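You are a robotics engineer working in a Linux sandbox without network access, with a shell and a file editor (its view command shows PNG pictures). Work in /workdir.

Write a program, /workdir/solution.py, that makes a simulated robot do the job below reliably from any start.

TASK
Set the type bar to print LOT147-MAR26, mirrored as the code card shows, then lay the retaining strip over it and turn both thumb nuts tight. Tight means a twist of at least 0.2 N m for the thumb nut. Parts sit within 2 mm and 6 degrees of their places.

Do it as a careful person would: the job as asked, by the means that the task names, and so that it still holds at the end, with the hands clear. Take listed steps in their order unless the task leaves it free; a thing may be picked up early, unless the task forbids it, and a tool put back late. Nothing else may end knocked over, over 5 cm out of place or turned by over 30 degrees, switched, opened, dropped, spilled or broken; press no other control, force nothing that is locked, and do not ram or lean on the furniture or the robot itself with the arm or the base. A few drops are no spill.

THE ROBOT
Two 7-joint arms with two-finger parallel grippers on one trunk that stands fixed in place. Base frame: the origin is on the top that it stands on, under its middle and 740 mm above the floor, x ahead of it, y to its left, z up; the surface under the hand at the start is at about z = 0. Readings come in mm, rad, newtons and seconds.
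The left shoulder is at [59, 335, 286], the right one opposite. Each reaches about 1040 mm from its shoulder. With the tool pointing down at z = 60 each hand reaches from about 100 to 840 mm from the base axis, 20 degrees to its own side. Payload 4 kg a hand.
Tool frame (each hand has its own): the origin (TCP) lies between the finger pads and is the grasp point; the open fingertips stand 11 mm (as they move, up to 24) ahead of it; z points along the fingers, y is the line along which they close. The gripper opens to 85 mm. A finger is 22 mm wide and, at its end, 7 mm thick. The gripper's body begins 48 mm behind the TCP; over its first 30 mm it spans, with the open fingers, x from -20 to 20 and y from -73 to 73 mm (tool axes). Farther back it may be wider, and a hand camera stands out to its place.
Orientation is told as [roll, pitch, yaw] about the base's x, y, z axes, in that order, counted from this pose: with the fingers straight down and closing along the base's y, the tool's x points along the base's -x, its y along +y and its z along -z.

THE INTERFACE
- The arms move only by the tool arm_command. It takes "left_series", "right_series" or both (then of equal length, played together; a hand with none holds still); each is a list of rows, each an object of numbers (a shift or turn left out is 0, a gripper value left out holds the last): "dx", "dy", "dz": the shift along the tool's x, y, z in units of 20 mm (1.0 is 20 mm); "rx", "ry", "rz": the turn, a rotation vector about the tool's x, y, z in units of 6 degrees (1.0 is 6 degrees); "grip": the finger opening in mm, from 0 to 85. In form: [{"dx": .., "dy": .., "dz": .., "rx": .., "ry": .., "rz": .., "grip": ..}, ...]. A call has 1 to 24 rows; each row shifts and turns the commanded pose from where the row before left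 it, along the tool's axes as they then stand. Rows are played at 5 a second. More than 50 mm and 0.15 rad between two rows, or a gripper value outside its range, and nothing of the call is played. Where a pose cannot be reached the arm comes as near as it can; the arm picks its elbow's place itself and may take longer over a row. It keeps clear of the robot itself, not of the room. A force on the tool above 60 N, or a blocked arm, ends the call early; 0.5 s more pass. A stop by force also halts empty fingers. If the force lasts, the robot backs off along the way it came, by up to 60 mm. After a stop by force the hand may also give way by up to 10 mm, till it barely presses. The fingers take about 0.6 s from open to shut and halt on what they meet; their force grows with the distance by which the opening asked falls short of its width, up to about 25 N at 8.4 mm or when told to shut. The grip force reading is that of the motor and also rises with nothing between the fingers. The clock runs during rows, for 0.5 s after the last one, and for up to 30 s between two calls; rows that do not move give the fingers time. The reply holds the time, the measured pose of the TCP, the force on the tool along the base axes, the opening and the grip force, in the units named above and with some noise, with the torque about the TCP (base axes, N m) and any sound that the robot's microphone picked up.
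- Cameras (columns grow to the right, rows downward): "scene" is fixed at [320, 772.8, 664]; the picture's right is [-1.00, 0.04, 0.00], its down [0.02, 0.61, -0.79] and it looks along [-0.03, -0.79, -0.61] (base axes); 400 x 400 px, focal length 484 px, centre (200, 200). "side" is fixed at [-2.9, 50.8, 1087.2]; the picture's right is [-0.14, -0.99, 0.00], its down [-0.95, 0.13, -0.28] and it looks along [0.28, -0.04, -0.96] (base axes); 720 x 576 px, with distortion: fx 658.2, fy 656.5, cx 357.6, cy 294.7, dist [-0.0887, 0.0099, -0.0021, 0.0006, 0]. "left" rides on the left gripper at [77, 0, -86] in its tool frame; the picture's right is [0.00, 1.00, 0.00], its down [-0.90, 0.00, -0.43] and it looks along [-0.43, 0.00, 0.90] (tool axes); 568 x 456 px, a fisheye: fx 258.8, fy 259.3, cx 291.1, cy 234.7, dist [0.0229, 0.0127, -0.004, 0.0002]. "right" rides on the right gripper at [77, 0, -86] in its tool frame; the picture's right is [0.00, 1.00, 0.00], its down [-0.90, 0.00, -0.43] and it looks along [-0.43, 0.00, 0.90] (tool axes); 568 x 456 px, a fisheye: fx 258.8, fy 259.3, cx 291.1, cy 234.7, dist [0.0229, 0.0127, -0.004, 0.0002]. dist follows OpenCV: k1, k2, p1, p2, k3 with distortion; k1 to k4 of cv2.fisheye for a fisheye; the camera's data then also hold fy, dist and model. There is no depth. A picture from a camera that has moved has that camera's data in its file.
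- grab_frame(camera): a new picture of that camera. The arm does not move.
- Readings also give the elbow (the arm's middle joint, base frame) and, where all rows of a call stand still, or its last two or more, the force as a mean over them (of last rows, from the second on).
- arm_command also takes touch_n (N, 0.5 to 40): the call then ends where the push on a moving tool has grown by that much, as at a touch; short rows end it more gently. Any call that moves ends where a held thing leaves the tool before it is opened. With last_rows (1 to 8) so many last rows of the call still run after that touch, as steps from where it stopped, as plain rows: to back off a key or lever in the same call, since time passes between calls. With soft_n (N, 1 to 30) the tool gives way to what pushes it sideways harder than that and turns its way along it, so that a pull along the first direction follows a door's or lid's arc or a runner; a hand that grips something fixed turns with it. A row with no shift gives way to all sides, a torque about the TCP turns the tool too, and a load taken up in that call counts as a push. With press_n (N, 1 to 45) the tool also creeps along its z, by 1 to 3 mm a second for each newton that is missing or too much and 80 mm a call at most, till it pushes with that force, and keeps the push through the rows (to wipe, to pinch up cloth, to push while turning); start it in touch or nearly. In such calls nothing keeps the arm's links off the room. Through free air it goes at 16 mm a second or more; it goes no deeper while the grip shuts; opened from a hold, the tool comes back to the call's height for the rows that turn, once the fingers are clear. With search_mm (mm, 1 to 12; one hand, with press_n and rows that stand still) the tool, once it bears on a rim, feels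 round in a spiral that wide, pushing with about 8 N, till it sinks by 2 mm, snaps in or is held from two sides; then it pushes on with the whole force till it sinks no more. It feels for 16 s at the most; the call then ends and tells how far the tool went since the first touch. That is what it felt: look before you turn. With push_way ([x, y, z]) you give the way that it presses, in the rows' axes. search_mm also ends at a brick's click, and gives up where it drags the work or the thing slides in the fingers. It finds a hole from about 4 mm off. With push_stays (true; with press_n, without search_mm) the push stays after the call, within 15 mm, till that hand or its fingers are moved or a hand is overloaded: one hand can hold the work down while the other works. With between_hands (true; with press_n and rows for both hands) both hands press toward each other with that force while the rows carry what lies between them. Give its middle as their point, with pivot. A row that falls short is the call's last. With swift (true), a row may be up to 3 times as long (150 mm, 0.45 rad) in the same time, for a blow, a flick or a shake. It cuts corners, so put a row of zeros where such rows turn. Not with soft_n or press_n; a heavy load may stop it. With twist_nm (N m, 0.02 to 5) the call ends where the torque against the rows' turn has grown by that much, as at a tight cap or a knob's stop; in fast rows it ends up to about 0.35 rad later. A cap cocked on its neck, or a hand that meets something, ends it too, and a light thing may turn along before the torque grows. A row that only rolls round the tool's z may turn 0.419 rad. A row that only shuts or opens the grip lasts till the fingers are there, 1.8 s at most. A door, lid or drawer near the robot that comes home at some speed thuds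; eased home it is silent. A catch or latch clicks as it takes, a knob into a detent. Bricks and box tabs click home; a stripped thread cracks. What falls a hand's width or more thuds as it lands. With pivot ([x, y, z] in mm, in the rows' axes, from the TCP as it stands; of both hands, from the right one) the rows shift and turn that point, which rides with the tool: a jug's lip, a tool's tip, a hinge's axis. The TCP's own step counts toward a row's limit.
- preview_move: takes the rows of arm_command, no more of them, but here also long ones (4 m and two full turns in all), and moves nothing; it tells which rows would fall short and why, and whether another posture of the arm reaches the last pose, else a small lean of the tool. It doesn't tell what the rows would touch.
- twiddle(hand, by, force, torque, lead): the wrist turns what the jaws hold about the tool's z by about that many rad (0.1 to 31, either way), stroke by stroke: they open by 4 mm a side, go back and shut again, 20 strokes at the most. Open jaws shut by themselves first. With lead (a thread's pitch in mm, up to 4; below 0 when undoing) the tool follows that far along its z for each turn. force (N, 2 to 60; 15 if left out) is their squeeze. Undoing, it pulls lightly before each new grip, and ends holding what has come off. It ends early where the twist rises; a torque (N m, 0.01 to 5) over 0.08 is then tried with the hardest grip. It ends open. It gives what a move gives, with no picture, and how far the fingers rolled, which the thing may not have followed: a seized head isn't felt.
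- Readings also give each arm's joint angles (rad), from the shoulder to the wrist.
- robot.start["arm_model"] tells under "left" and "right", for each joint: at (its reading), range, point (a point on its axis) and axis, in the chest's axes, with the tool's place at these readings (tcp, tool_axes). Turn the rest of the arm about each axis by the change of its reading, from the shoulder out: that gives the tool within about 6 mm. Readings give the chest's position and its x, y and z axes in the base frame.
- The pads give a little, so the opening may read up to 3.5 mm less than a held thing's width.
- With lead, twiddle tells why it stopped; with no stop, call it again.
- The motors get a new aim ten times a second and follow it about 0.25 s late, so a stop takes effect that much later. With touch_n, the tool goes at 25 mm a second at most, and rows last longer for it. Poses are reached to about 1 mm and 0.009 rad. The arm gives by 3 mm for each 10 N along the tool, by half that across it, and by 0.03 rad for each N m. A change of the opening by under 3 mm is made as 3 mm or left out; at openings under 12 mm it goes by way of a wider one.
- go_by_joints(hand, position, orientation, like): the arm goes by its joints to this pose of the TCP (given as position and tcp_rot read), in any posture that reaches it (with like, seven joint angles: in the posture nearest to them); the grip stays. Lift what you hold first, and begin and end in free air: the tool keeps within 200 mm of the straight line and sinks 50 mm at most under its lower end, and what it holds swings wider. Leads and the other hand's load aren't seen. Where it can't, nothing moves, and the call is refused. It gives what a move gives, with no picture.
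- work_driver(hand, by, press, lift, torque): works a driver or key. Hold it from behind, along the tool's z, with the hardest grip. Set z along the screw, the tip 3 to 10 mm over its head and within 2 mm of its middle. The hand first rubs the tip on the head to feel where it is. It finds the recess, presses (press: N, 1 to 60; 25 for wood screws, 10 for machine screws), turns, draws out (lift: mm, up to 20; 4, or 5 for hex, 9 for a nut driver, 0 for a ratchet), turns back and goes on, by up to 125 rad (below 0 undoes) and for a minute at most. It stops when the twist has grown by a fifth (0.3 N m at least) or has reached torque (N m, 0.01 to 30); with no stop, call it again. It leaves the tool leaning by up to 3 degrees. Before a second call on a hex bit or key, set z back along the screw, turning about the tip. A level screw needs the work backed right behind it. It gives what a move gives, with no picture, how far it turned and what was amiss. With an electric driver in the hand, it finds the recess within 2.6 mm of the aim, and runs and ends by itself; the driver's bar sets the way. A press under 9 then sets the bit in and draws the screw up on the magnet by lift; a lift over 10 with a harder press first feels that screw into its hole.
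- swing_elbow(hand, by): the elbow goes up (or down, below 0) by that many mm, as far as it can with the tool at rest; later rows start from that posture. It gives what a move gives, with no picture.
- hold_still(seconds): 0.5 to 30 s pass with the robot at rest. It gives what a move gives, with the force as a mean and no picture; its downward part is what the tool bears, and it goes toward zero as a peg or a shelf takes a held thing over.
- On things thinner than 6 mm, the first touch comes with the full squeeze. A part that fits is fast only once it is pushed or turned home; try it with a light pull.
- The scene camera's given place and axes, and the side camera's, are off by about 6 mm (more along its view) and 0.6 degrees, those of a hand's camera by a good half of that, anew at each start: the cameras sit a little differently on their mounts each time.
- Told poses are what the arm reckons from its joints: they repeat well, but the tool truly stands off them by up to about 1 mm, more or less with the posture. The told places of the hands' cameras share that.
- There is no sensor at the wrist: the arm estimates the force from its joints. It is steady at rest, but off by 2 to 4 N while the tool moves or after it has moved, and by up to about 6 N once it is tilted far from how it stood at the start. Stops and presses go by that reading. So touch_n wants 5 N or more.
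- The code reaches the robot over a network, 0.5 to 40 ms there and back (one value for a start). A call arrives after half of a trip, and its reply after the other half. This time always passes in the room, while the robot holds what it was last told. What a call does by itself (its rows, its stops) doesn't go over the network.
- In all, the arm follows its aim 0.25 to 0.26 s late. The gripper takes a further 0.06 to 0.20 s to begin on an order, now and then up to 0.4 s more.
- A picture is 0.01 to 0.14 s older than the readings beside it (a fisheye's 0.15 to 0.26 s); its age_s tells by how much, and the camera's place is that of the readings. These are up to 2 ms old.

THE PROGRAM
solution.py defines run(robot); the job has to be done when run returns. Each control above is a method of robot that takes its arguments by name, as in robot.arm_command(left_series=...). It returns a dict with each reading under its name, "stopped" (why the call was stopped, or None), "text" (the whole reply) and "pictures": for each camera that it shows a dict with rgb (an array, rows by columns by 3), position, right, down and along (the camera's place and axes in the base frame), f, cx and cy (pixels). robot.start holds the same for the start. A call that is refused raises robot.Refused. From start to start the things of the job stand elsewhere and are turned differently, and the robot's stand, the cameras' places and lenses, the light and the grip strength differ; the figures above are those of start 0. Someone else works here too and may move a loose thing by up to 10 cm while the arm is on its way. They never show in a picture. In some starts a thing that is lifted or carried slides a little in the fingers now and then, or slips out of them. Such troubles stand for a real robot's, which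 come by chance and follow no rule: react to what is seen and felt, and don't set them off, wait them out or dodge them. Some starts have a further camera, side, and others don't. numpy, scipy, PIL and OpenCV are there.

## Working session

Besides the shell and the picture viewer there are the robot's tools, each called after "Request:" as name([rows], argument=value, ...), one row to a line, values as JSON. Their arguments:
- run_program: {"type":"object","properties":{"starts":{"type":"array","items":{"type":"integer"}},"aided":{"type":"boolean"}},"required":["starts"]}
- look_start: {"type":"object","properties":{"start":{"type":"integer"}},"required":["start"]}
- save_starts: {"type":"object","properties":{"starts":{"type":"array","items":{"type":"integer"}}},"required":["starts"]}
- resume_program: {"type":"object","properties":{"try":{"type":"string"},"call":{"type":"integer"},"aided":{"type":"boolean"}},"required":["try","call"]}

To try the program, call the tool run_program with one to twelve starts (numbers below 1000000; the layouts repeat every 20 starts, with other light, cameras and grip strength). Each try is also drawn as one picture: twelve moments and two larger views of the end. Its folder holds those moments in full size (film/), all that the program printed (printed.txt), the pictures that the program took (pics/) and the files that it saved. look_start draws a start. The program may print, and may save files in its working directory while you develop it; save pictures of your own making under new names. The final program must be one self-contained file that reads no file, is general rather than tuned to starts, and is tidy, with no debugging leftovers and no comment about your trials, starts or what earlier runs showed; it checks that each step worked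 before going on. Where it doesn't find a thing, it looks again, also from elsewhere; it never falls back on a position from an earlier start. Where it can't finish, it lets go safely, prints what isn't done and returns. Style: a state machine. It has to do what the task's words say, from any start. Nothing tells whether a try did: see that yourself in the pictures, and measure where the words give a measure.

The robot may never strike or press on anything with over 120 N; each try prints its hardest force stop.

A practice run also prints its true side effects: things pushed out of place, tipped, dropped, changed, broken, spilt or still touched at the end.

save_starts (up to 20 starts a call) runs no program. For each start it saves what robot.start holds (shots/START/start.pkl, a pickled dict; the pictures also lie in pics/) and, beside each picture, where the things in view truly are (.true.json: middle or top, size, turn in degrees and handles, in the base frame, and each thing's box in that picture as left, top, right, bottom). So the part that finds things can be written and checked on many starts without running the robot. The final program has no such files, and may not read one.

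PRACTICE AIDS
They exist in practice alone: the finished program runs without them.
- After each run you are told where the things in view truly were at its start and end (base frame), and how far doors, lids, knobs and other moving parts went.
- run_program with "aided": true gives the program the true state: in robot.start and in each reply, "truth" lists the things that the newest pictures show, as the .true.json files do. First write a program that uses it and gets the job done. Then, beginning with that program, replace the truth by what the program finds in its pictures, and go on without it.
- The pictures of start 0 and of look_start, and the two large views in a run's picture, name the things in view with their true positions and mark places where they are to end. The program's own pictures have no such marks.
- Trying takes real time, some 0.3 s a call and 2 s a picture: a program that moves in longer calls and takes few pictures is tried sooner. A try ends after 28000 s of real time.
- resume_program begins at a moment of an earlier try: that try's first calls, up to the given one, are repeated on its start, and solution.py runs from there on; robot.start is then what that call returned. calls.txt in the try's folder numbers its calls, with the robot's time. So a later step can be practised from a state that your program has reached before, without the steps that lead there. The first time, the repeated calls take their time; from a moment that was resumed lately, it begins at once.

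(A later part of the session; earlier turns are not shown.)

```bash
cd /workdir; cat src/e_scene.py
```

```text
# ---------------------------------------------------------------- scene

TABLE_MIDDLE, TABLE_HALF, CELL = np.array([370.0, 0.0, 0.0]), (330.0, 580.0), 2.5
MAST_COLUMNS, ARM_RADIUS, HAND_RADIUS = [((10.0, 0.0), 60.0, 150.0), ((-10.0, 0.0), 45.0, np.inf)], 55.0, 80.0
LOOSE_TOP = TRAY_FLOOR + SLUG_HIGH


class Scene:
    """Where the things stand, as far as the cameras have told, and how much room they leave."""

    def __init__(self, arms):
        self.arms = arms
        self.slugs = {sign: Slug(sign) for sign in FONT}
        self.strip, self.nuts = Strip(), [Nut(1), Nut(-1)]
        self.steps = [self.slugs[sign] for sign in CODE] + [self.strip] + self.nuts
        self.bar, self.rest, self.trays = None, None, []
        self.specks, self.lumps, self.failed_grasps, self.is_bar_searched = [], [], [], False
        self.card_y = self.card_x = np.zeros(1)

    def survey(self, views):
        """Takes the places of everything that is not yet put in from views of the whole table."""
        table = grid(*TABLE_HALF, CELL) + TABLE_MIDDLE
        self.bar = self.bar or self.find_bar(views, table + 18 * UP)
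        if self.bar is None:
            raise Trouble("the type bar is not in sight")
        if not self.strip.done:
            strip = find_strip(views, table + (REST_TOP + STRIP_THICK) * UP)
            self.strip.place = strip and Place(strip.p + REST_TOP * UP, strip.yaw)
            self.rest = self.rest or self.strip.place
        self.find_cards(views, table)
        self.find_specks(views, table + 28 * UP)
        self.find_trays(views)
        self.find_waiting_nuts(views)
        self.is_bar_searched = False

    @staticmethod
    def find_bar(views, table):
        tone, seen = mosaic(views, table, "tone")
        grey = morph(seen & (tone > 0.55) & (tone < 1.7), cv2.MORPH_CLOSE, 1)
        for blob in blobs(morph(grey, cv2.MORPH_OPEN, 7), 1500):
            place, size = long_box(table[blob])
            if abs(size[0] - PLATE_SIZE[0]) < 40 and abs(size[1] - PLATE_SIZE[1]) < 25:
                return place
        return None

    def find_cards(self, views, table):
        """Finds the line at the table's far side where the standing cards begin. Other things may stand beside them."""
        tone, seen = mosaic(views, table, "tone")
        pale = seen & (tone > 0.55) & (table[..., 0] > self.bar.p[0] + 100)
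        if self.strip.place is not None:
            pale &= box_gap(table, self.strip.place, STRIP_SIZE) > 10
        large = morph(morph(pale, cv2.MORPH_CLOSE, 3), cv2.MORPH_OPEN, 8)
        front = np.where(large, table[..., 0], table[-1, 0, 0] - 60).min(axis=0)
        for beside in (slice(None, np.argmax(large.any(axis=0)) + 30), slice(-np.argmax(large.any(axis=0)[::-1]) - 30, None)):
            front[beside] = front[beside].min()
        self.card_y = table[0, :, 1]
        self.card_x = ndimage.grey_erosion(front, structure=-0.3 * CELL * np.abs(np.arange(-12, 13)))

    def find_specks(self, views, table):
        """Notes the small pale things on the table, which have to be read from close by."""
        tone, seen = mosaic(views, table, "tone")
        ground = cv2.medianBlur(np.clip(50 * tone + 128, 0, 255).astype(np.uint8), 25) / 50 - 128 / 50
        pale = (tone > np.maximum(ground + 0.45, 0.2)) & (tone < 1.7) & self.is_table(table) & morph(seen, cv2.MORPH_ERODE, 8)
        specks = [table[blob].mean(axis=0) for blob in blobs(morph(pale, cv2.MORPH_OPEN, 1), 14) if blob.sum() < 500]
        self.specks, self.lumps = [speck for speck in specks if self.card_gap(speck * [1, 1, 0]) > 20], []
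        for slug in self.slugs.values():
            slug.place = slug.place if slug.done else None

    def find_trays(self, views):
        """Fits a tray round each group of specks, and forgets the specks that are far from trays and bar."""
        if not self.trays and len(self.specks) > 1:
            specks, labels = np.array(self.specks), fclusterdata(self.specks, 68, "distance")
            self.trays = [long_box(specks[labels == label])[0] for label in set(labels) if np.sum(labels == label) > 3]
        for index, tray in enumerate(self.trays):
            view = min(views, key=lambda view: apart(view.place, tray.p))
            self.trays[index] = best_place(view, -np.minimum(view.tone, 0.1), TRAY_EDGES, tray, 20, (0.0,), np.arange(-9.0, 9.1, 1.5))
        if self.trays:
            self.specks = [speck for speck in self.specks if self.tray_gap(speck) < 120 or box_gap(speck, self.bar, PLATE_SIZE) < 220]

    def find_waiting_nuts(self, views):
        """Takes the clear rings for nuts, and where those are too few, other patches of brass."""
        waiting, middle = [nut for nut in self.nuts if not nut.done], TABLE_MIDDLE + NUT_HIGH * UP
        found = [point for score, point in find_nuts(views, middle, *TABLE_HALF, self.is_table) if score > 0.4]
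        if len(found) < len(waiting):
            points = grid(*TABLE_HALF, 1.5) + middle
            brass = np.any([brass_colour(view, points) > 0.6 for view in views], axis=0)
            patches = [points[blob].mean(axis=0) for blob in blobs(morph(brass & self.is_table(points), cv2.MORPH_OPEN, 2), 40)]
            found += [patch for patch in patches if all(apart(patch, other) > 20 for other in found)]
        found = sorted(found[:len(waiting)], key=lambda point: point[1])
        for nut in reversed(waiting):
            nut.place = Place(found.pop() - NUT_HIGH * UP, self.bar.yaw) if found else None

    def tray_gap(self, point):
        return min((box_gap(point, tray, TRAY_SIZE) for tray in self.trays), default=math.inf)

    def read_slugs(self, view, centre):
        """Notes the places of the slugs that stand round a point at the height of their faces, and gives them."""
        read = []
        for _, sign, face in find_faces(view, centre, 120, self.is_table):
            slug = self.slugs[sign]
            if not slug.done and slug not in read:
                slug.place = slug.stand_under(face, self.bar.yaw)
                self.specks = [speck for speck in self.specks if apart(speck, face.p) > 18]
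                self.lumps = [lump for lump in self.lumps if apart(lump, face.p) > 18]
                read.append(slug)
        return read

    def lump_colour(self, view, points):
        """Marks what looks like a slug and is none of those that have been read."""
        known = [solid for slug in self.slugs.values() if slug.place is not None for solid in slug.place.point(SLUG_SOLIDS)]
        return slug_colour(known, self.bar.point([block(PLATE_SIZE, 0.0, PLATE_TOP), block(BAR_SIZE, 0.0, BAR_TOP)]), view, points)

    def find_lumps(self, view, centre):
        """Notes what looks like a slug round a point and has shown no sign."""
        points = grid(120, 120, 1.0) + np.r_[centre[:2], 20.0]
        pale = (self.lump_colour(view, points) > 0.7) & self.is_table(points)
        for blob in blobs(morph(pale, cv2.MORPH_OPEN, 4), 150):
            lump = points[blob].mean(axis=0)
            is_new = all(apart(lump, other) > 20 for other in self.specks + self.lumps)
            if is_new and blob.sum() < 2000 and self.card_gap(view.at_height(lump, 0.0)) > 20:
                self.lumps.append(lump)

    def patches_on_bar(self, views, colour):
        """The middles of the patches of that colour on the bar and beside it, the clearest first, without known nuts."""
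        found, points = [], grid(200, 200, 1.0) + self.bar.p + 45 * UP
        for view in views:
            is_near = (box_gap(points, self.bar, PLATE_SIZE) < 20) & (np.linalg.norm((points - view.place)[..., :2], axis=-1) < 110)
            score = cv2.GaussianBlur(np.maximum(colour(view, points), 0), (0, 0), 5) * is_near
            found += [(score[cell], points[cell]) for cell in peaks(score, 0.45, 25)]
        known, patches = [nut.place.p for nut in self.nuts if nut.place is not None], []
        for _, point in sorted(found, key=lambda pair: -pair[0]):
            if all(apart(point, other) > 22 for other in known + patches):
                patches.append(point)
        return patches

    def robot_gap(self, points):
        columns = MAST_COLUMNS + [(arm.shoulder[:2], ARM_RADIUS, np.inf) for arm in self.arms]
        return np.min([np.maximum(np.linalg.norm(points[..., :2] - middle, axis=-1) - radius, points[..., 2] - top)
                       for middle, radius, top in columns], axis=0)

    def card_gap(self, points):
        face = np.interp(points[..., 1], self.card_y, self.card_x) + CARD_LEAN * np.minimum(points[..., 2], CARD_HIGH)
        return np.maximum(face - points[..., 0], points[..., 2] - CARD_HIGH)

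    def is_table(self, points):
        """Which points lie over the table or a tray."""
        level_points = points * [1, 1, 0]
        free = (self.card_gap(level_points) > 4) & (self.robot_gap(points) > 15) & (box_gap(points, self.bar, PLATE_SIZE) > 6)
        if self.strip.place is not None and not self.strip.done:
            free &= box_gap(points, self.strip.place, STRIP_SIZE) > 6
        return free

    def tall_gap(self, points, arm):
        """The distance of points from the cards and from the rest of the robot, with its other hand parked."""
        other = next(other for other in self.arms if other is not arm).parking.p
        hand = np.maximum(np.linalg.norm(points[..., :2] - other[:2], axis=-1) - HAND_RADIUS, other[2] - 25 - points[..., 2])
        return np.minimum(np.minimum(self.card_gap(points), self.robot_gap(points)), hand).min()

    def travel_gap(self, points, arm):
        """The distance of points from everything, wherever the loose things may be."""
        bar = np.maximum(box_gap(points, self.bar, PLATE_SIZE), points[..., 2] - POCKET_FLOOR - SLUG_HIGH) if self.bar else np.inf
        return min(self.tall_gap(points, arm), np.min(bar), points[..., 2].min() - LOOSE_TOP)

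    def low_gap(self, points, part):
        """The distance of points from the low things on the table other than this part."""
        others = [other for other in [*self.slugs.values(), self.strip, *self.nuts] if other.place is not None and other is not part]
        blocks = [(other.place, other.size, other.place.p[2] + other.high) for other in others]
        blocks += [(Place(speck), (26.0, 26.0), LOOSE_TOP) for speck in self.specks + self.lumps]
        blocks += [(self.bar, PLATE_SIZE, PLATE_TOP), (self.bar, BAR_SIZE, BAR_TOP)]
        blocks += [(self.bar.shifted(end * STUD_X), (12.0, 12.0), STUD_TOP) for end in (-1, 1)]
        blocks += [(self.rest, REST_SIZE, REST_TOP)] if self.rest else []
        rims = [(np.abs(box_gap(points, tray, TRAY_SIZE) + TRAY_RIM / 2) - TRAY_RIM / 2 - 1, TRAY_TOP) for tray in self.trays]
        gaps = rims + [(box_gap(points, place, size), top) for place, size, top in blocks]
        return min(np.maximum(gap, points[..., 2] - top).min() for gap, top in gaps)

    def floors(self, point, doubt):
        """The heights at which a thing may lie whose middle is at this point, or off it by up to doubt."""
        tops = [(self.bar, PLATE_SIZE, PLATE_TOP), (self.bar, BAR_SIZE, BAR_TOP), (self.rest, REST_SIZE, REST_TOP)]
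        tops += [(tray, TRAY_SIZE, TRAY_FLOOR) for tray in self.trays]
        tops += [(part.place, part.size, part.place.p[2] + part.high) for part in self.steps
                 if part.place is not None and (part.done or part is self.strip)]
        gaps = [(box_gap(point, place, size), top) for place, size, top in tops if place is not None] + [(-math.inf, 0.0)]
        lowest = max(top for gap, top in gaps if gap < -doubt)
        return sorted({top for gap, top in gaps if gap < doubt and top >= lowest})

    def is_bare(self, point, part):
        """Whether the table round a point leaves room for the part and a hand."""
        return self.card_gap(point) > 60 and self.low_gap(point, part) > 38 and self.tray_gap(point) > 0

    def failures_near(self, pose):
        return sum(apart(other.p, pose.p) < 12 and abs(wrapped(other.yaw - pose.yaw, 180)) < 20 for other in self.failed_grasps)


def hull_points(poses, opening, load=None):
    """The outside of the hand, and of a load given in the tool frame, at each of the poses."""
    hull = hand_hull(round(opening))
    hull = hull if load is None else np.concatenate([hull, load])
    return np.concatenate([pose.p + hull @ pose.axes.T for pose in poses])
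```

```bash
cd /workdir; cat src/g_job.py
```

```text
# ---------------------------------------------------------------- the job

MOST_TROUBLES = 24
TIGHT_TORQUE, TIGHT_PROOFS = 0.2, 6


class Job:
    """The state machine. Each state is a method that gives the next state, or None at the end."""

    def __init__(self, robot):
        self.robot = robot
        self.failures = (Trouble, robot.Refused, ValueError, cv2.error)
        self.arms = [Arm(name, robot) for name in ("left", "right")]
        self.scene = Scene(self.arms)
        self.planner = Planner(self.scene)
        self.arm, self.part, self.plan, self.held = self.arms[0], None, None, None
        self.troubles, self.doubts = 0, []

    def run(self):
        state = self.begin
        while state is not None:
            try:
                state = self.give_up() if self.troubles > MOST_TROUBLES else state()
            except self.failures as trouble:
                self.count_trouble(trouble)
                state = self.recover

    def count_trouble(self, what):
        print(what)
        self.troubles += 1
        if self.part is not None:
            self.part.troubles += 1

    # -------- moves

    def travel(self, goal, opening=None):
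        arm, load = self.arm, None
        if self.held is not None:
            load = (self.part.corners(self.held.place) - self.held.pose.p) @ self.held.pose.axes
        arm.move(self.planner.route(arm, goal, self.held.width if self.held else opening or arm.opening, load), opening)

    def park(self):
        if np.linalg.norm(self.arm.pose.p - self.arm.parking.p) > 20:
            self.travel(self.arm.parking)
        if self.arm.is_contorted:
            self.arm.straighten()
        self.arm.clear_elbow()

    def use(self, arm):
        if arm is not self.arm:
            self.park()
            self.arm = arm

    def view_from(self, pose, opening=None):
        self.travel(pose, opening)
        return self.arm.view()

    def view_of(self, point, height):
        """A view from above a point, by the arm on that side if it can."""
        for arm in sorted(self.arms, key=lambda arm: -arm.side * point[1] - 100 * (arm is self.arm)):
            for pose in self.planner.overlooks(arm, point, height, (90 * arm.side, 180, -90 * arm.side, 0)):
                self.use(arm)
                return self.view_from(pose, 60.0)
        return None

    def views_round(self, point):
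        views = [self.view_of(point + aside, 110.0) for aside in ([25.0, -55.0, 0.0], [-60.0, 0.0, 0.0], [25.0, 55.0, 0.0])]
        if not any(views):
            raise Trouble("no hand can look there")
        return [view for view in views if view is not None]

    def take(self, grasp):
        """Comes down round the part and closes on it."""
        self.use(grasp.arm)
        part, arm = self.part, self.arm
        clear = max(12.0, part.high - part.tip_height + 6)
        self.scene.failed_grasps.append(grasp.pose)
        self.travel(grasp.pose.raised(clear), grasp.width + part.finger_room)
        if arm.lower(clear):
            if arm.pose.p[2] - grasp.pose.p[2] > 4:
                raise Trouble(f"the fingers touched something beside the {part.name}")
            arm.go(arm.pose.raised(1.0))
        if not -3.5 < arm.grip(0.0) - grasp.width < 2.0:
            raise Trouble(f"the fingers did not close on the {part.name}")
        self.scene.failed_grasps.pop()
        self.held = grasp

    def lift(self):
        rise = max(LOOSE_TOP + TRAVEL_GAP + 2 - self.held.place.p[2], 28.0)
        self.arm.move(line(self.arm.pose, self.arm.pose.raised(rise), 12.0))

    def let_go(self):
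        self.arm.grip(self.held.width + self.part.release_room)
        self.held = None
        self.arm.move(line(self.arm.pose, self.arm.pose.raised(30.0), 15.0))

    def look_in_hand(self, allowed, adopt):
        """Checks that the part sits in the fingers as reckoned, within that much, and may adopt what is seen.
        Every third try goes by the reckoning alone, in case that the light deceives."""
        view, expected = self.arm.view(), self.held.place_at(*self.arm.measured())
        seen = self.part.find_in_hand(view, expected) if self.part.troubles % 3 < 2 else None
        if seen is not None and apart(seen.p, expected.p) > allowed:
            raise Trouble(f"the {self.part.name} has shifted in the fingers")
        if seen is not None and adopt:
            self.held = replace(self.held, pose=self.arm.pose_reached(), place=seen)
        return view

    def sits_at(self, target):
        """Whether the part shows at that place, at a first or a second look."""
        pose, opening = self.plan.grasp.pose_for(target), self.plan.grasp.width + self.part.release_room
        looks = [pose.raised(45.0), replace(pose, p=pose.p + pose.axes @ [0.0, 30.0, -75.0])]
        for look in looks:
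            with suppress(Trouble):
                if self.part.sits_at(self.view_from(look, opening), target):
                    return True
        return False

    def stroke(self, start, turn_a_row):
        """Turns the nut clockwise, by little enough for the fingers to pass the end slug, and goes back open."""
        nut, end = self.part, replace(start, yaw=start.yaw - self.part.swing)
        self.arm.move([start, 0.0, *line(start, end, turn=turn_a_row), end, NUT_WIDE + nut.release_room,
                       *line(end, start, turn=23.5)], free=False)

    def nut_resists(self, start):
        """Whether a stroke meets the twist of a tight nut."""
        nut, arm = self.part, self.arm
        if abs(arm.grip(0.0) - NUT_WIDE) > 3.5:
            raise Trouble(f"the fingers did not close on the {nut.name}")
        resisted = arm.roll(-nut.swing, TIGHT_TORQUE)
        arm.move([NUT_WIDE + nut.release_room, *line(arm.pose, start), start, start])
        return resisted

    # -------- states: finding things

    def begin(self):
        for arm in self.arms:
            learn_colours(arm.view(self.robot.start["pictures"][arm.name]))
        self.use(self.arms[1])
        self.park()
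        return self.survey

    def survey(self):
        """Looks over the whole table, each hand over its half."""
        views, self.plan = [], None
        for arm in sorted(self.arms, key=lambda arm: arm is not self.arm):
            self.use(arm)
            shift = 40.0 * (self.troubles % 3 - 1) if self.troubles else 0.0
            for y in (150.0 + shift, 380.0 + shift):
                pose = arm.wound(Pose(np.array([340.0, y * arm.side, 290.0]), 90 * arm.side))
                views.append(self.view_from(arm.eased(pose), 85.0))
        self.scene.survey(views)
        return self.calibrate

    def calibrate(self):
        """Lets each hand look at the empty bar from several sides, to learn its camera's mount and the bar's place."""
        bar = self.scene.bar
        for arm in sorted((arm for arm in self.arms if arm.bar is None), key=lambda arm: arm is not self.arm):
            self.use(arm)
            sides = [(110, 90 * arm.side), (-20, 90 * arm.side), (-20, 180), (-90, -90 * arm.side)]
            poses = [arm.eased(arm.wound(Pose(bar.p + [0.0, y * arm.side, 115.0], yaw))) for y, yaw in sides]
            views = [self.view_from(pose, 60.0) for pose in poses]
            mount, place, share = calibrate(views[2:] + views[:2], bar)
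            if share < 0.7:
                raise Trouble(f"the {arm.name} camera's views of the bar do not agree")
            arm.eye.mount, arm.bar = mount, place
            self.scene.bar = place
        return self.choose_part

    def choose_part(self):
        self.part, self.plan = next((part for part in self.scene.steps if not part.done), None), None
        if self.part is None:
            return self.finish
        if self.arm.is_contorted:
            self.park()
        if self.part.place is not None:
            return self.find_part
        if isinstance(self.part, Slug) and self.scene.specks + self.scene.lumps:
            return self.search if self.scene.specks else self.examine_lump
        if isinstance(self.part, Strip) or self.scene.is_bar_searched:
            raise Trouble(f"the {self.part.name} is not in sight")
        return self.search_bar

    def search(self):
        """Reads the next group of specks. One that shows no sign is kept as a lump."""
        specks = self.scene.specks
        groups = [[other for other in specks if apart(other, speck) < 110] for speck in specks]
        centre = np.mean(max(groups, key=len), axis=0) * [1, 1, 0] + (TRAY_FLOOR + GLYPH_Z) * UP
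        view = self.view_of(centre, 125.0)
        self.scene.lumps.append(specks.pop(np.argmin([apart(speck, centre) for speck in specks])))
        if view is not None:
            self.scene.read_slugs(view, centre)
            self.scene.find_lumps(view, centre)
        return self.choose_part

    def search_bar(self):
        """Looks along the bar, onto which a slug or nut that is nowhere else may have dropped."""
        scene = self.scene
        scene.is_bar_searched = True
        views = [view for view in (self.view_of(scene.bar.point([x, 0.0, 0.0]), 130.0) for x in (-110.0, 0.0, 110.0)) if view]
        if isinstance(self.part, Slug):
            scene.lumps += reversed(scene.patches_on_bar(views, scene.lump_colour)[:3])
            return self.choose_part
        for patch in scene.patches_on_bar(views, brass_colour):
            self.part.place = Place(patch, scene.bar.yaw)
            return self.examine_nut
        return self.choose_part

    def examine_lump(self):
        """Looks from three sides at a lump, which may be a fallen slug."""
        lump = self.scene.lumps.pop()
        views = self.views_round(lump)
        for view in views:
            self.scene.read_slugs(view, lump * [1, 1, 0] + (TRAY_FLOOR + GLYPH_Z) * UP)
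        if self.part.place is not None:
            return self.find_part
        fallen = Fallen.find(views, self.scene.lump_colour, SLUG_POSTURES, lump, self.scene.floors)
        if fallen is None or (fallen.is_upright and fallen.place.p[2] <= TRAY_FLOOR):
            return self.choose_part
        self.count_trouble("a slug has fallen")
        self.scene.lumps = [other for other in self.scene.lumps if apart(other, fallen.place.p) > 25]
        self.part = fallen
        return self.pick_up

    def examine_nut(self):
        """Looks from three sides at a nut that has not shown its flat top, and so tells how it lies."""
        nut, point = self.part, self.part.place.p
        views = self.views_round(point)
        fallen = Fallen.find(views, brass_colour, (NUT_UPRIGHT, NUT_ON_EDGE), point, self.scene.floors)
        if fallen is None or (fallen.is_upright and fallen.place.p[2] <= TRAY_FLOOR):
            nut.place = nut.find_near(views[0], (fallen or nut).place)
            if nut.place is None:
                raise Trouble(f"the {nut.name} is no longer where it was")
            if not nut.is_upside_down(views):
                return self.pick_up
            fallen = Fallen(NUT_UPSIDE_DOWN, nut.place)
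        self.count_trouble(f"the {nut.name} has fallen")
        self.part, nut.place = fallen, None
        return self.pick_up

    def find_part(self):
        """Looks at the part from above and then from where the hand comes down, which gives its height too."""
        part, expected = self.part, self.part.place
        grasp = self.planner.likely_grasp(part, self.arm)
        self.use(grasp.arm)
        first = self.view_from(self.planner.first_look(part, grasp), grasp.width + part.finger_room)
        if not part.sight(first, self.scene):
            if isinstance(part, Nut):
                return self.examine_nut
            raise Trouble(f"the {part.name} is no longer where it was")
        if apart(part.place.p, expected.p) > 30:
            self.count_trouble(f"the {part.name} has moved")
            return self.find_part
        grasp = self.planner.likely_grasp(part, self.arm)
        second = self.view_from(self.planner.second_look(part, self.arm, grasp, first))
        place = part.measure(first, second)
        if place is None:
            self.count_trouble(f"the {part.name} has moved")
            return self.examine_nut if isinstance(part, Nut) and part.troubles % 2 == 0 else self.find_part
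        part.place = place
        is_odd = isinstance(part, Nut) and (place.p[2] > TRAY_FLOOR + 1 or part.is_upside_down([first, second]))
        return self.examine_nut if is_odd else self.pick_up

    # -------- states: moving things

    def pick_up(self):
        plan = self.planner.plan(self.part, self.arm)
        self.take(plan.grasp)
        self.plan = plan
        if plan.final:
            self.look_in_hand(6.0, adopt=isinstance(self.part, Slug))
        self.lift()
        return self.carry if plan.final else self.set_down

    def carry(self):
        """Brings the part over its place and looks how it sits in the fingers."""
        part, arm, target = self.part, self.arm, self.plan.target
        self.travel(self.held.pose_for(target).raised(HOVER - target.p[2]))
        view = self.look_in_hand(part.play, adopt=isinstance(part, Strip))
        if isinstance(part, Slug):
            shift = fit_bar(view, arm.bar, CODE.index(part.sign) + 2).p - arm.bar.p
            self.plan = replace(self.plan, target=Place(target.p + shift, target.yaw))
        return self.put_in

    def put_in(self):
        """Lowers the part into its place, feeling for the way in where it meets a rim."""
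        part, arm = self.part, self.arm
        seated = self.held.pose_for(self.plan.target)
        above = part.rim - part.seat + 4
        arm.go(seated.raised(above), step=10.0)
        touched = arm.lower(0.0, above + 3)
        if touched and arm.pose.p[2] - seated.p[2] > part.seat_doubt:
            arm.feel_in(8, 3)
        if abs(arm.pose.p[2] - seated.p[2]) > part.seat_doubt + 2:
            raise Trouble(f"the {part.name} did not go in")
        if isinstance(part, Nut):
            return self.run_down
        self.let_go()
        return self.check_seat

    def check_seat(self):
        """Looks whether the part sits in its place. A nut that does is taken again to be run down."""
        part, target = self.part, self.plan.target
        if not self.sits_at(target):
            self.count_trouble(f"the {part.name} is not in its place")
            return self.survey
        if isinstance(part, Nut):
            seated = self.plan.grasp.pose_for(target)
            self.travel(seated.raised(16.0))
            if self.arm.lower(16.0):
                raise Trouble(f"the fingers touched something beside the {part.name}")
            return self.run_down
        part.place, part.done = target, True
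        return self.choose_part

    def run_down(self):
        """Turns the nut down its free thread, with the hand following it."""
        nut, self.held = self.part, None
        free_thread, sink = nut.seat - BAR_TOP - STRIP_THICK, THREAD_PITCH * nut.swing / 360
        start = Pose(np.r_[self.arm.pose.p[:2], self.plan.grasp.pose_for(self.plan.target).p[2]], self.arm.pose.yaw)
        for count in range(1, math.ceil(free_thread / sink) + 3):
            self.stroke(start.raised(-min(count * sink, free_thread)), 23.5)
        return self.tighten

    def tighten(self):
        """Goes on with slow strokes till the nut has resisted with the full twist again and again."""
        nut, start, proofs = self.part, self.arm.pose, 0
        for _ in range(30):
            proofs += self.nut_resists(start)
            self.stroke(start, 4.5)
            self.stroke(start, 4.5)
            if proofs == TIGHT_PROOFS:
                break
        else:
            self.doubts.append(f"the {nut.name} is not proved tight")
        self.arm.move(line(start, start.raised(35.0), 15.0))
        nut.place, nut.done = self.plan.target, True
        return self.choose_part

    def set_down(self):
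        """Stands the part on a free spot, from which it is taken anew."""
        part, target = self.part, self.plan.target
        self.travel(self.held.pose_for(target).raised(16.0))
        self.arm.lower(10.0, 12.0)
        self.let_go()
        part.place, self.plan = target, None
        if isinstance(part, Fallen):
            return self.survey if part.is_upright else self.turn_over
        return self.find_part

    def turn_over(self):
        """Takes a fallen part with the hand tilted, to set it down in its next posture."""
        turning = self.planner.turning(self.part)
        if turning is None:
            return self.pick_up
        grasp, turned, plan = turning
        self.take(grasp)
        self.lift()
        self.part, self.held, self.plan = turned, plan.grasp, plan
        return self.set_down

    # -------- states: troubles and the end

    def holds_part(self):
        return self.held is not None and abs(self.arm.grip(0.0) - self.held.width) < 4

    def free_hand(self):
        arm, self.held = self.arm, None
        arm.grip(min(85.0, max(arm.opening, arm.value("gripper_width") + 8)))
        arm.back_out(100.0)

    def recover(self):
        """Sets down what the hand still holds; else frees the hand and looks where things are now."""
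        arm = self.arm
        if self.holds_part():
            arm.back_out(arm.pose.p[2] + HOVER - self.held.place_at(*arm.measured()).p[2])
            self.plan = self.planner.to_spot(self.part, [self.held], arm) or Plan(0.0, self.held, self.part.place, False)
            return self.set_down
        self.free_hand()
        return self.check_seat if self.plan is not None and self.plan.final else self.survey

    def give_up(self):
        """Lets go only of what has a support: a free spot, or else whatever lies below."""
        with suppress(*self.failures):
            if self.recover() == self.set_down:
                self.set_down()
        with suppress(*self.failures):
            if self.holds_part():
                self.arm.lower(self.arm.pose.p[2])
            self.free_hand()
        return self.finish()

    def finish(self):
        with suppress(*self.failures):
            self.park()
        missing = [f"the {part.name} is not in place" for part in self.scene.steps if not part.done] + self.doubts
        print("Not done: " + ", ".join(missing) if missing else "Done: the type is set and clamped.")
        return None


def run(robot):
    Job(robot).run()
```

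```bash
cd /workdir; cat src/c_arm.py src/f_plan.py
```

```text
# ---------------------------------------------------------------- arms

WRIST_BEHIND, NEAREST, FARTHEST, MOST_TWIST = 309.5, 253.0, 718.0, 178.0
UPPER_ARM, FOREARM, HIGHEST_ELBOW, WIDEST_ELBOW, MOST_BEND = 420.0, 315.0, (44.0, 418.0), 560.0, 108.0
STILL = {"dx": 0.0}


class Trouble(Exception):
    """A step that did not work."""


class Arm:
    """One arm with its hand camera. It keeps the commanded pose, from which the robot's rows count."""

    def __init__(self, name, robot):
        self.name, self.robot, self.eye = name, robot, Eye()
        model = robot.start["arm_model"][name]
        self.shoulder = np.array(robot.start["chest position"]) + [*model["point"][0][:2], model["point"][1][2]]
        self.side = math.copysign(1.0, self.shoulder[1])
        self.swing_sense, self.twist_sense = (math.copysign(1.0, model["axis"][joint][2]) for joint in (0, 6))
        self.take_over(robot.start)
        self.opening = self.value("gripper_width")
        self.parking = self.wound(Pose(np.array([390.0, 520.0 * self.side, 330.0]), 180.0))
        self.at_ease = self.wound(Pose(np.array([400.0, 200.0 * self.side, 220.0]), 180.0))
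        self.bar, self.unreached = None, []

    def value(self, what):
        return self.reading[f"{self.name}_{what}"]

    def measured(self):
        axes = Rotation.from_euler("xyz", self.value("tcp_rot")).as_matrix() @ TOOL_DOWN
        return np.array(self.value("position"), float), axes

    def bearing(self, point):
        return math.degrees(math.atan2(point[1] - self.shoulder[1], point[0] - self.shoulder[0]))

    def wrist(self, pose):
        """The wrist's place, from the shoulder."""
        return pose.p - WRIST_BEHIND * pose.axes[:, 2] - self.shoulder

    def twist(self, pose):
        """About the last joint's angle: 0 with the camera facing away from the shoulder."""
        return pose.yaw - self.bearing(self.shoulder + self.wrist(pose)) - 180

    def wound(self, pose):
        """The same pose with the yaw that lies within the last joint's range."""
        twist = self.twist(pose)
        return replace(pose, yaw=pose.yaw + wrapped(twist) - twist)

    def stretch(self, pose):
        return np.linalg.norm(self.wrist(pose))

    def elbow(self, pose):
        """The elbow's highest place, from the shoulder."""
        wrist, stretch = self.wrist(pose), self.stretch(pose)
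        spread = np.clip((UPPER_ARM ** 2 + stretch ** 2 - FOREARM ** 2) / (2 * UPPER_ARM * stretch), -1, 1)
        rise = math.degrees(math.asin(wrist[2] / stretch) + math.acos(spread))
        return UPPER_ARM * (about_z(self.bearing(self.shoulder + wrist)) @ about_y(-rise))[:, 0]

    def bend(self, pose):
        """The angle between forearm and tool, with the elbow up."""
        return math.degrees(math.acos(np.clip((self.wrist(pose) - self.elbow(pose)) @ pose.axes[:, 2] / FOREARM, -1, 1)))

    def reaches(self, pose, slack=0.0):
        return (NEAREST - slack < self.stretch(pose) < FARTHEST + slack and abs(self.twist(pose)) < MOST_TWIST + 5 * slack
                and self.bend(pose) < MOST_BEND + slack)

    def has_failed_near(self, pose):
        return any(np.linalg.norm(pose.p - other.p) < 25 and abs(pose.yaw - other.yaw) < 25 for other in self.unreached)

    def eased(self, pose):
        """The pose, pushed away from the shoulder where the wrist is too near or the upper arm would stand upright."""
        wrist = self.wrist(pose)
        out, least = math.hypot(*wrist[:2]), math.sqrt(max(0.0, (NEAREST + 5) ** 2 - wrist[2] ** 2))
        if wrist[2] > HIGHEST_ELBOW[1] - FOREARM:
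            least = max(least, HIGHEST_ELBOW[0] + math.sqrt(FOREARM ** 2 - min(0.0, wrist[2] - HIGHEST_ELBOW[1]) ** 2))
        return replace(pose, p=pose.p + wrist * [1, 1, 0] * max(0.0, least / out - 1))

    def strain(self, pose):
        """0 in the middle of the arm's range, about 1 at each of its limits."""
        stretch = self.stretch(pose)
        return (max(0.0, 1 - min(stretch - NEAREST, FARTHEST - stretch) / 25) ** 2
                + max(0.0, (abs(self.twist(pose)) - 120) / 45) ** 2)

    def rows(self, poses):
        """The rows that lead through poses; a number among them sets the opening."""
        rows, p, axes = [], self.tcp, self.axes
        for pose in poses:
            if isinstance(pose, Pose):
                shift = (pose.p - p) @ axes / 20
                turn = Rotation.from_matrix(axes.T @ pose.axes).as_rotvec(degrees=True) / 6
                rows.append({key: round(float(v), 5) for key, v in zip(("dx", "dy", "dz", "rx", "ry", "rz"), [*shift, *turn])})
                p, axes = pose.p, pose.axes
            else:
                rows.append({"grip": float(pose)})
        return rows

    def take_over(self, reading):
        """Accepts a reply after which the commanded pose is the measured one."""
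        self.reading = reading
        self.tcp, self.axes = p, axes = self.measured()
        yaw = math.degrees(math.atan2(-axes[0, 1], axes[1, 1]))
        self.pose = self.wound(Pose(p, yaw, math.degrees(math.atan2(axes[2, 0], -axes[2, 2]))))
        last_joint = self.twist_sense * math.degrees(self.value("joint angles")[6])
        if not self.is_contorted and abs(self.twist(self.pose)) > 160 and abs(last_joint - self.twist(self.pose)) > 180:
            self.pose = replace(self.pose, yaw=self.pose.yaw + math.copysign(360.0, last_joint))

    def pose_reached(self):
        """The commanded pose, set right by the measured shift and turn."""
        p, axes = self.measured()
        turn = axes @ self.pose.axes.T
        return Pose(p, self.pose.yaw + math.degrees(math.atan2(turn[1, 0], turn[0, 0])), self.pose.tilt)

    def play(self, steps, opening=None, free=True, **guards):
        """Moves through poses and openings. Gives the reason where the robot stopped early, else None."""
        tilted = not guards and any(isinstance(step, Pose) and abs(step.tilt) > 20 for step in steps)
        count = 3 if tilted else 24
        for first in range(0, len(steps), count):
            part = steps[first:first + count]
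            rows = self.rows(part)
            if opening is not None and first == 0:
                rows[0]["grip"] = self.opening = float(opening)
            reading = self.robot.arm_command(**{f"{self.name}_series": rows}, **guards)
            self.opening = next((step for step in reversed(part) if not isinstance(step, Pose)), self.opening)
            if any("out of reach" in key for key in reading):
                self.take_over(reading)
                self.unreached.append(self.pose)
                raise Trouble(f"the {self.name} hand could not reach its aim")
            if reading["stopped"]:
                self.take_over(reading)
                return reading["stopped"]
            self.reading = reading
            self.pose = next((step for step in reversed(part) if isinstance(step, Pose)), self.pose)
            self.tcp, self.axes = self.pose.p, self.pose.axes
            if free and not guards:
                self.keep_elbow_up()
        if free:
            p, axes = self.measured()
            self.tcp = self.tcp + 0.3 * (p - self.tcp)
            self.axes = self.axes @ Rotation.from_rotvec(0.3 * Rotation.from_matrix(self.axes.T @ axes).as_rotvec()).as_matrix()
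        return None

    def keep_elbow_up(self):
        """Left to itself the elbow may sink and swing out wide."""
        off = self.value("elbow") - self.shoulder - self.elbow(self.pose)
        if off[2] < -40 and self.side * self.value("elbow")[1] > WIDEST_ELBOW:
            self.reading = self.robot.swing_elbow(hand=self.name, by=-float(off[2]))

    def clear_elbow(self):
        """An elbow that has swung inward would be in the other arm's way."""
        for _ in range(2):
            if apart(self.value("elbow"), self.shoulder + self.elbow(self.pose)) > 60:
                self.reading = self.robot.swing_elbow(hand=self.name, by=100.0)

    def move(self, steps, opening=None, free=True):
        stopped = self.play(steps, opening, free)
        if stopped:
            raise Trouble(f"the {self.name} hand was stopped: {stopped}")

    def go(self, pose, opening=None, step=45.0):
        """Straight to a pose, to rest there."""
        self.move(line(self.pose, pose, step) + [pose] * 2, opening)

    def back_out(self, height):
        """Goes up to that height. Where the arm has just fallen short, it also draws back from its limit."""
        above = self.pose.at_least(height)
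        is_stuck = self.has_failed_near(self.pose) and self.pose.p[2] > 70
        self.go(above.toward(self.at_ease, 0.2) if is_stuck else above, step=15.0)

    def lower(self, quick, slow=0.0, force=6.0):
        """Goes down by quick, then more gently by slow, till it touches. Tells whether it did."""
        start, turn = self.pose, self.pose.raised(-quick)
        steps = (line(start, turn, 5.0) if quick > 0 else []) + (line(turn, turn.raised(-slow), 2.0) if slow > 0 else [])
        stopped = self.play(steps, touch_n=force)
        if stopped and "force on the tool changed" not in stopped:
            raise Trouble(f"the {self.name} hand was stopped: {stopped}")
        if stopped:
            self.pose = start.raised(self.tcp[2] - start.p[2])
            self.tcp, self.axes = self.pose.p, self.pose.axes
        return bool(stopped)

    def roll(self, by, torque):
        """Turns about the vertical by that angle, or till the twist has grown by that much. Tells whether it has."""
        return bool(self.play(line(self.pose, replace(self.pose, yaw=self.pose.yaw + by)), free=False, twist_nm=torque))

    def feel_in(self, force, width):
        """Presses straight down and feels round for the hole under what the hand holds."""
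        way = [float(v) for v in -UP @ self.axes]
        self.take_over(self.robot.arm_command(**{f"{self.name}_series": [STILL] * 2}, press_n=force,
                                              search_mm=width, push_way=way))

    @property
    def is_contorted(self):
        """Whether shoulder or wrist is turned half round, which leaves the arm little room to swing."""
        joints = self.value("joint angles")
        return joints[1] < -0.08 or abs(joints[4]) > 2.0 or joints[5] < 0.0

    def straighten(self):
        swing, twist = math.radians(self.bearing(self.pose.p)), math.radians(self.twist(self.pose))
        like = [self.swing_sense * swing, 0.2, 0.0, 1.7, 0.0, 1.25, self.twist_sense * twist]
        with suppress(self.robot.Refused):
            self.take_over(self.robot.go_by_joints(hand=self.name, position=self.value("position"),
                                                   orientation=self.value("tcp_rot"), like=like))

    def grip(self, opening):
        """Opens or shuts the fingers and gives the width at which they stand."""
        self.move([opening], free=False)
        return self.value("gripper_width")

    def view(self, picture=None):
        picture = picture or self.robot.grab_frame(camera=self.name)["pictures"][self.name]
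        return View(picture, self.eye, *self.measured(), self.value("gripper_width"))


# ---------------------------------------------------------------- planning

TRAVEL_HEIGHTS, TRAVEL_GAP = (0.0, 90.0, 120.0, 160.0, 200.0, 250.0, 300.0, 350.0), 8.0
HOVER = POCKET_FLOOR + SLUG_HIGH + 10.0
TURNING_TILTS = (56.0, 47.0)


@dataclass(frozen=True, eq=False)
class Plan:
    """A grasp and the place to which it brings the part: its own, or a spot from which it is taken anew."""
    cost: float
    grasp: Grasp
    target: Place
    final: bool


def thinned(poses, step=36.0, turn=8.4):
    """As few of the poses as keep the steps between them within that shift and turn; the first is left out."""
    kept = [poses[0]]
    for pose, following in zip(poses[1:], poses[2:]):
        if (np.linalg.norm(following.p - kept[-1].p) > step
                or math.hypot(following.yaw - kept[-1].yaw, following.tilt - kept[-1].tilt) > turn):
            kept.append(pose)
    return kept[1:] + [poses[-1]]


class Planner:
    """Chooses routes, places to look from and grasps."""

    def __init__(self, scene):
        self.scene = scene

    def is_free(self, arm, pose, opening=60.0):
        return (arm.reaches(pose) and not arm.has_failed_near(pose)
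                and self.scene.travel_gap(hull_points([pose], opening), arm) > TRAVEL_GAP)

    def route(self, arm, goal, opening, load=None):
        """Poses that lead up as far as needed, across and down to the goal."""
        for height in TRAVEL_HEIGHTS:
            start, end = arm.pose.at_least(height), goal.at_least(height)
            across = [start, *line(start, arm.eased(start), 9.0), *map(arm.eased, line(start, end, 9.0, 2.75)),
                      *line(arm.eased(end), end, 9.0)]
            if (all(arm.reaches(pose, 4.0) for pose in across)
                    and self.scene.travel_gap(hull_points(across, opening, load), arm) > TRAVEL_GAP):
                up = line(arm.pose, start, 30.0) + [start] if start.p[2] > arm.pose.p[2] + 1 else []
                down = [end] + line(end, goal, 30.0) if end.p[2] > goal.p[2] + 1 else []
                return up + thinned(across) + down + [goal] * 2
        raise Trouble(f"the {arm.name} hand has no free way")

    def overlooks(self, arm, point, height, yaws):
        """Free poses with the camera about over a point, the best first."""
        for rise, behind, yaw, aside in itertools.product((0, 40, 90), (10, -30, 50, 90), yaws, (0, -60, 60)):
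            shift = Pose(point, yaw).axes @ [behind - CAMERA_AT[0], aside, 0]
            pose = arm.wound(Pose((point + shift) * [1, 1, 0] + (height + rise) * UP, yaw))
            if self.is_free(arm, pose):
                yield pose

    def first_look(self, part, grasp):
        """A pose from which the camera looks down on the part; another one after each trouble with it."""
        yaws = grasp.pose.yaw + np.array([0.0, 90.0, -90.0])
        poses = list(itertools.islice(self.overlooks(grasp.arm, part.place.p, part.look_height, yaws), 1 + part.troubles % 5))
        if not poses:
            raise Trouble(f"no hand can look at the {part.name}")
        return poses[-1]

    def second_look(self, part, arm, grasp, first):
        """A pose, over the grasp where that can be, from which the camera sees the part at another angle."""
        def slope(camera):
            ray = camera - part.place.p - part.high * UP
            return ray / ray[2]

        yaws = arm.pose.yaw + np.array([0.0, 90.0, -90.0])
        over = [] if grasp.pose.tilt or grasp.arm is not arm else [grasp.pose.at_least(height) for height in (75.0, 95.0, 120.0)]
        for pose in itertools.chain(over, self.overlooks(arm, part.place.p, 95.0, yaws)):
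            if (self.is_free(arm, pose, grasp.width + part.finger_room)
                    and apart(slope(pose.p + pose.axes @ CAMERA_AT), slope(first.place)) > 0.3):
                return pose
        raise Trouble(f"no hand can look at the {part.name}")

    def pose_cost(self, part, grasp, pose, swing=0.0):
        """How awkward it is to come down to a pose and to turn there; infinite where it cannot be done."""
        arm, opening = grasp.arm, grasp.width + part.finger_room
        poses = [pose] + [replace(pose, yaw=pose.yaw - turn) for turn in np.arange(swing, 0, -20)]
        if not all(arm.reaches(each) for each in poses) or not self.is_free(arm, pose.at_least(120.0 - 30 * (abs(pose.tilt) > 30)), opening):
            return math.inf
        gap = self.scene.tall_gap(hull_points(poses, opening), arm)
        return max(arm.strain(each) for each in poses) + max(0.0, 1 - gap / 25) ** 2 if gap > 3 else math.inf

    def grasp_cost(self, part, grasp, present):
        arm, cost, failures = grasp.arm, self.pose_cost(part, grasp, grasp.pose), self.scene.failures_near(grasp.pose)
        if cost == math.inf or failures > 1:
            return math.inf
        gap = self.scene.low_gap(hull_points([grasp.pose], grasp.width + part.finger_room), part)
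        cost += 3 * max(0.0, 1 - gap / 8) ** 2 + abs(grasp.pose.tilt) / 30 + 2 * failures if gap > 0.5 else math.inf
        return cost + (abs(grasp.pose.yaw - arm.pose.yaw) / 900 if arm is present else 0.3) - arm.side * part.place.p[1] / 1000

    def direct(self, part, present):
        """The best plan that puts the part in its place at once, or None."""
        plans = []
        for grasp in (grasp for arm in self.scene.arms for grasp in part.grasps(arm)):
            cost = self.grasp_cost(part, grasp, present)
            for target in part.targets(grasp) if cost < math.inf else []:
                pose = grasp.pose_for(target)
                turning = abs(pose.yaw - grasp.pose.yaw) / 900
                plans.append(Plan(cost + turning + self.pose_cost(part, grasp, pose, part.swing), grasp, target, True))
        return min((plan for plan in plans if plan.cost < math.inf), key=lambda plan: plan.cost, default=None)

    def by_way_of_spot(self, part, present):
        """The best plan that brings the part to a free spot from which it can be put in its place, or None."""
        grasps = [(self.grasp_cost(part, grasp, present), grasp) for arm in self.scene.arms for grasp in part.other_grasps(arm)]
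        best = sorted((pair for pair in grasps if pair[0] < math.inf), key=lambda pair: pair[0])[:8]
        return self.to_spot(part, [grasp for _, grasp in best], present) if best else None

    def spots(self, part, in_line=None):
        """Free places to set the part down on, the best first. They are square to the bar, or in line with these arms."""
        bar = self.scene.bar
        if part is self.scene.strip:
            return [Place(self.scene.rest.p, bar.yaw + turn) for turn in (0.0, 180.0)]
        points = [point for point in bar.shifted(y=160.0).point(grid(270, 90, 30)).reshape(-1, 3) if self.scene.is_bare(point, part)]
        points.sort(key=lambda point: apart(point, part.place.p) + 2 * abs(point[1]))
        if in_line:
            return [Place(point, arm.bearing(point) + turn) for turn in (180.0, 160.0, 200.0) for point in points for arm in in_line]
        return [Place(point, bar.yaw + turn) for turns in ((0.0, 180.0, 90.0, -90.0), (15.0, 165.0, 30.0, 150.0))
                for point in points for turn in turns]

    def has_room(self, part, grasp, target):
        """Whether the hand can come down, with this hold, to the part at that place."""
        pose = grasp.pose_for(target)
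        return (self.pose_cost(part, grasp, pose) < 0.5
                and self.scene.low_gap(hull_points([pose], grasp.width + part.release_room), part) > 1.5 + abs(pose.tilt) / 15)

    def to_spot(self, part, grasps, present):
        """A plan with one of these grasps for the best spot at which the part is handy, or None."""
        for target in self.spots(part, self.scene.arms if isinstance(part, Fallen) and not part.is_upright else None):
            grasp = next((grasp for grasp in grasps if self.has_room(part, grasp, target)), None)
            if grasp is not None and self.is_handy(part, target, present):
                return Plan(0.0, grasp, target, False)
        return None

    def turning(self, fallen):
        """For a fallen part that lies in line with an arm: the tilted grasp, the part in its next posture and the plan
        to set it down so. Else None."""
        for tilt, arm in itertools.product(TURNING_TILTS, self.scene.arms):
            grasp, turned, hold = fallen.turning(arm, tilt)
            if abs(arm.twist(grasp.pose)) < 45 and not self.scene.failures_near(grasp.pose) and self.has_room(fallen, grasp, fallen.place):
                for spot in self.spots(turned, [arm]):
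                    if self.has_room(turned, hold, spot):
                        return grasp, turned, Plan(0.0, hold, spot, False)
        return None

    def is_handy(self, part, place, present):
        """Whether the part could be put in at once, or stood up, if it were at that place."""
        if isinstance(part, Fallen):
            return part.is_upright or self.turning(Fallen(part.posture, place)) is not None
        actual, part.place = part.place, place
        plan = self.direct(part, present)
        part.place = actual
        return plan is not None

    def likely_grasp(self, part, present):
        """The grasp by which the looks at a part are chosen while its place is still rough."""
        plan = self.direct(part, present) or self.by_way_of_spot(part, present)
        nearer = max(self.scene.arms, key=lambda arm: arm.side * part.place.p[1])
        return plan.grasp if plan else part.grasp(nearer, 180.0 * (nearer.side > 0), 0.0, part.size[1])

    def plan(self, part, present):
        plan = self.direct(part, present) or self.by_way_of_spot(part, present)
        if plan is None:
            raise Trouble(f"no hand can take the {part.name}")
        return plan
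```

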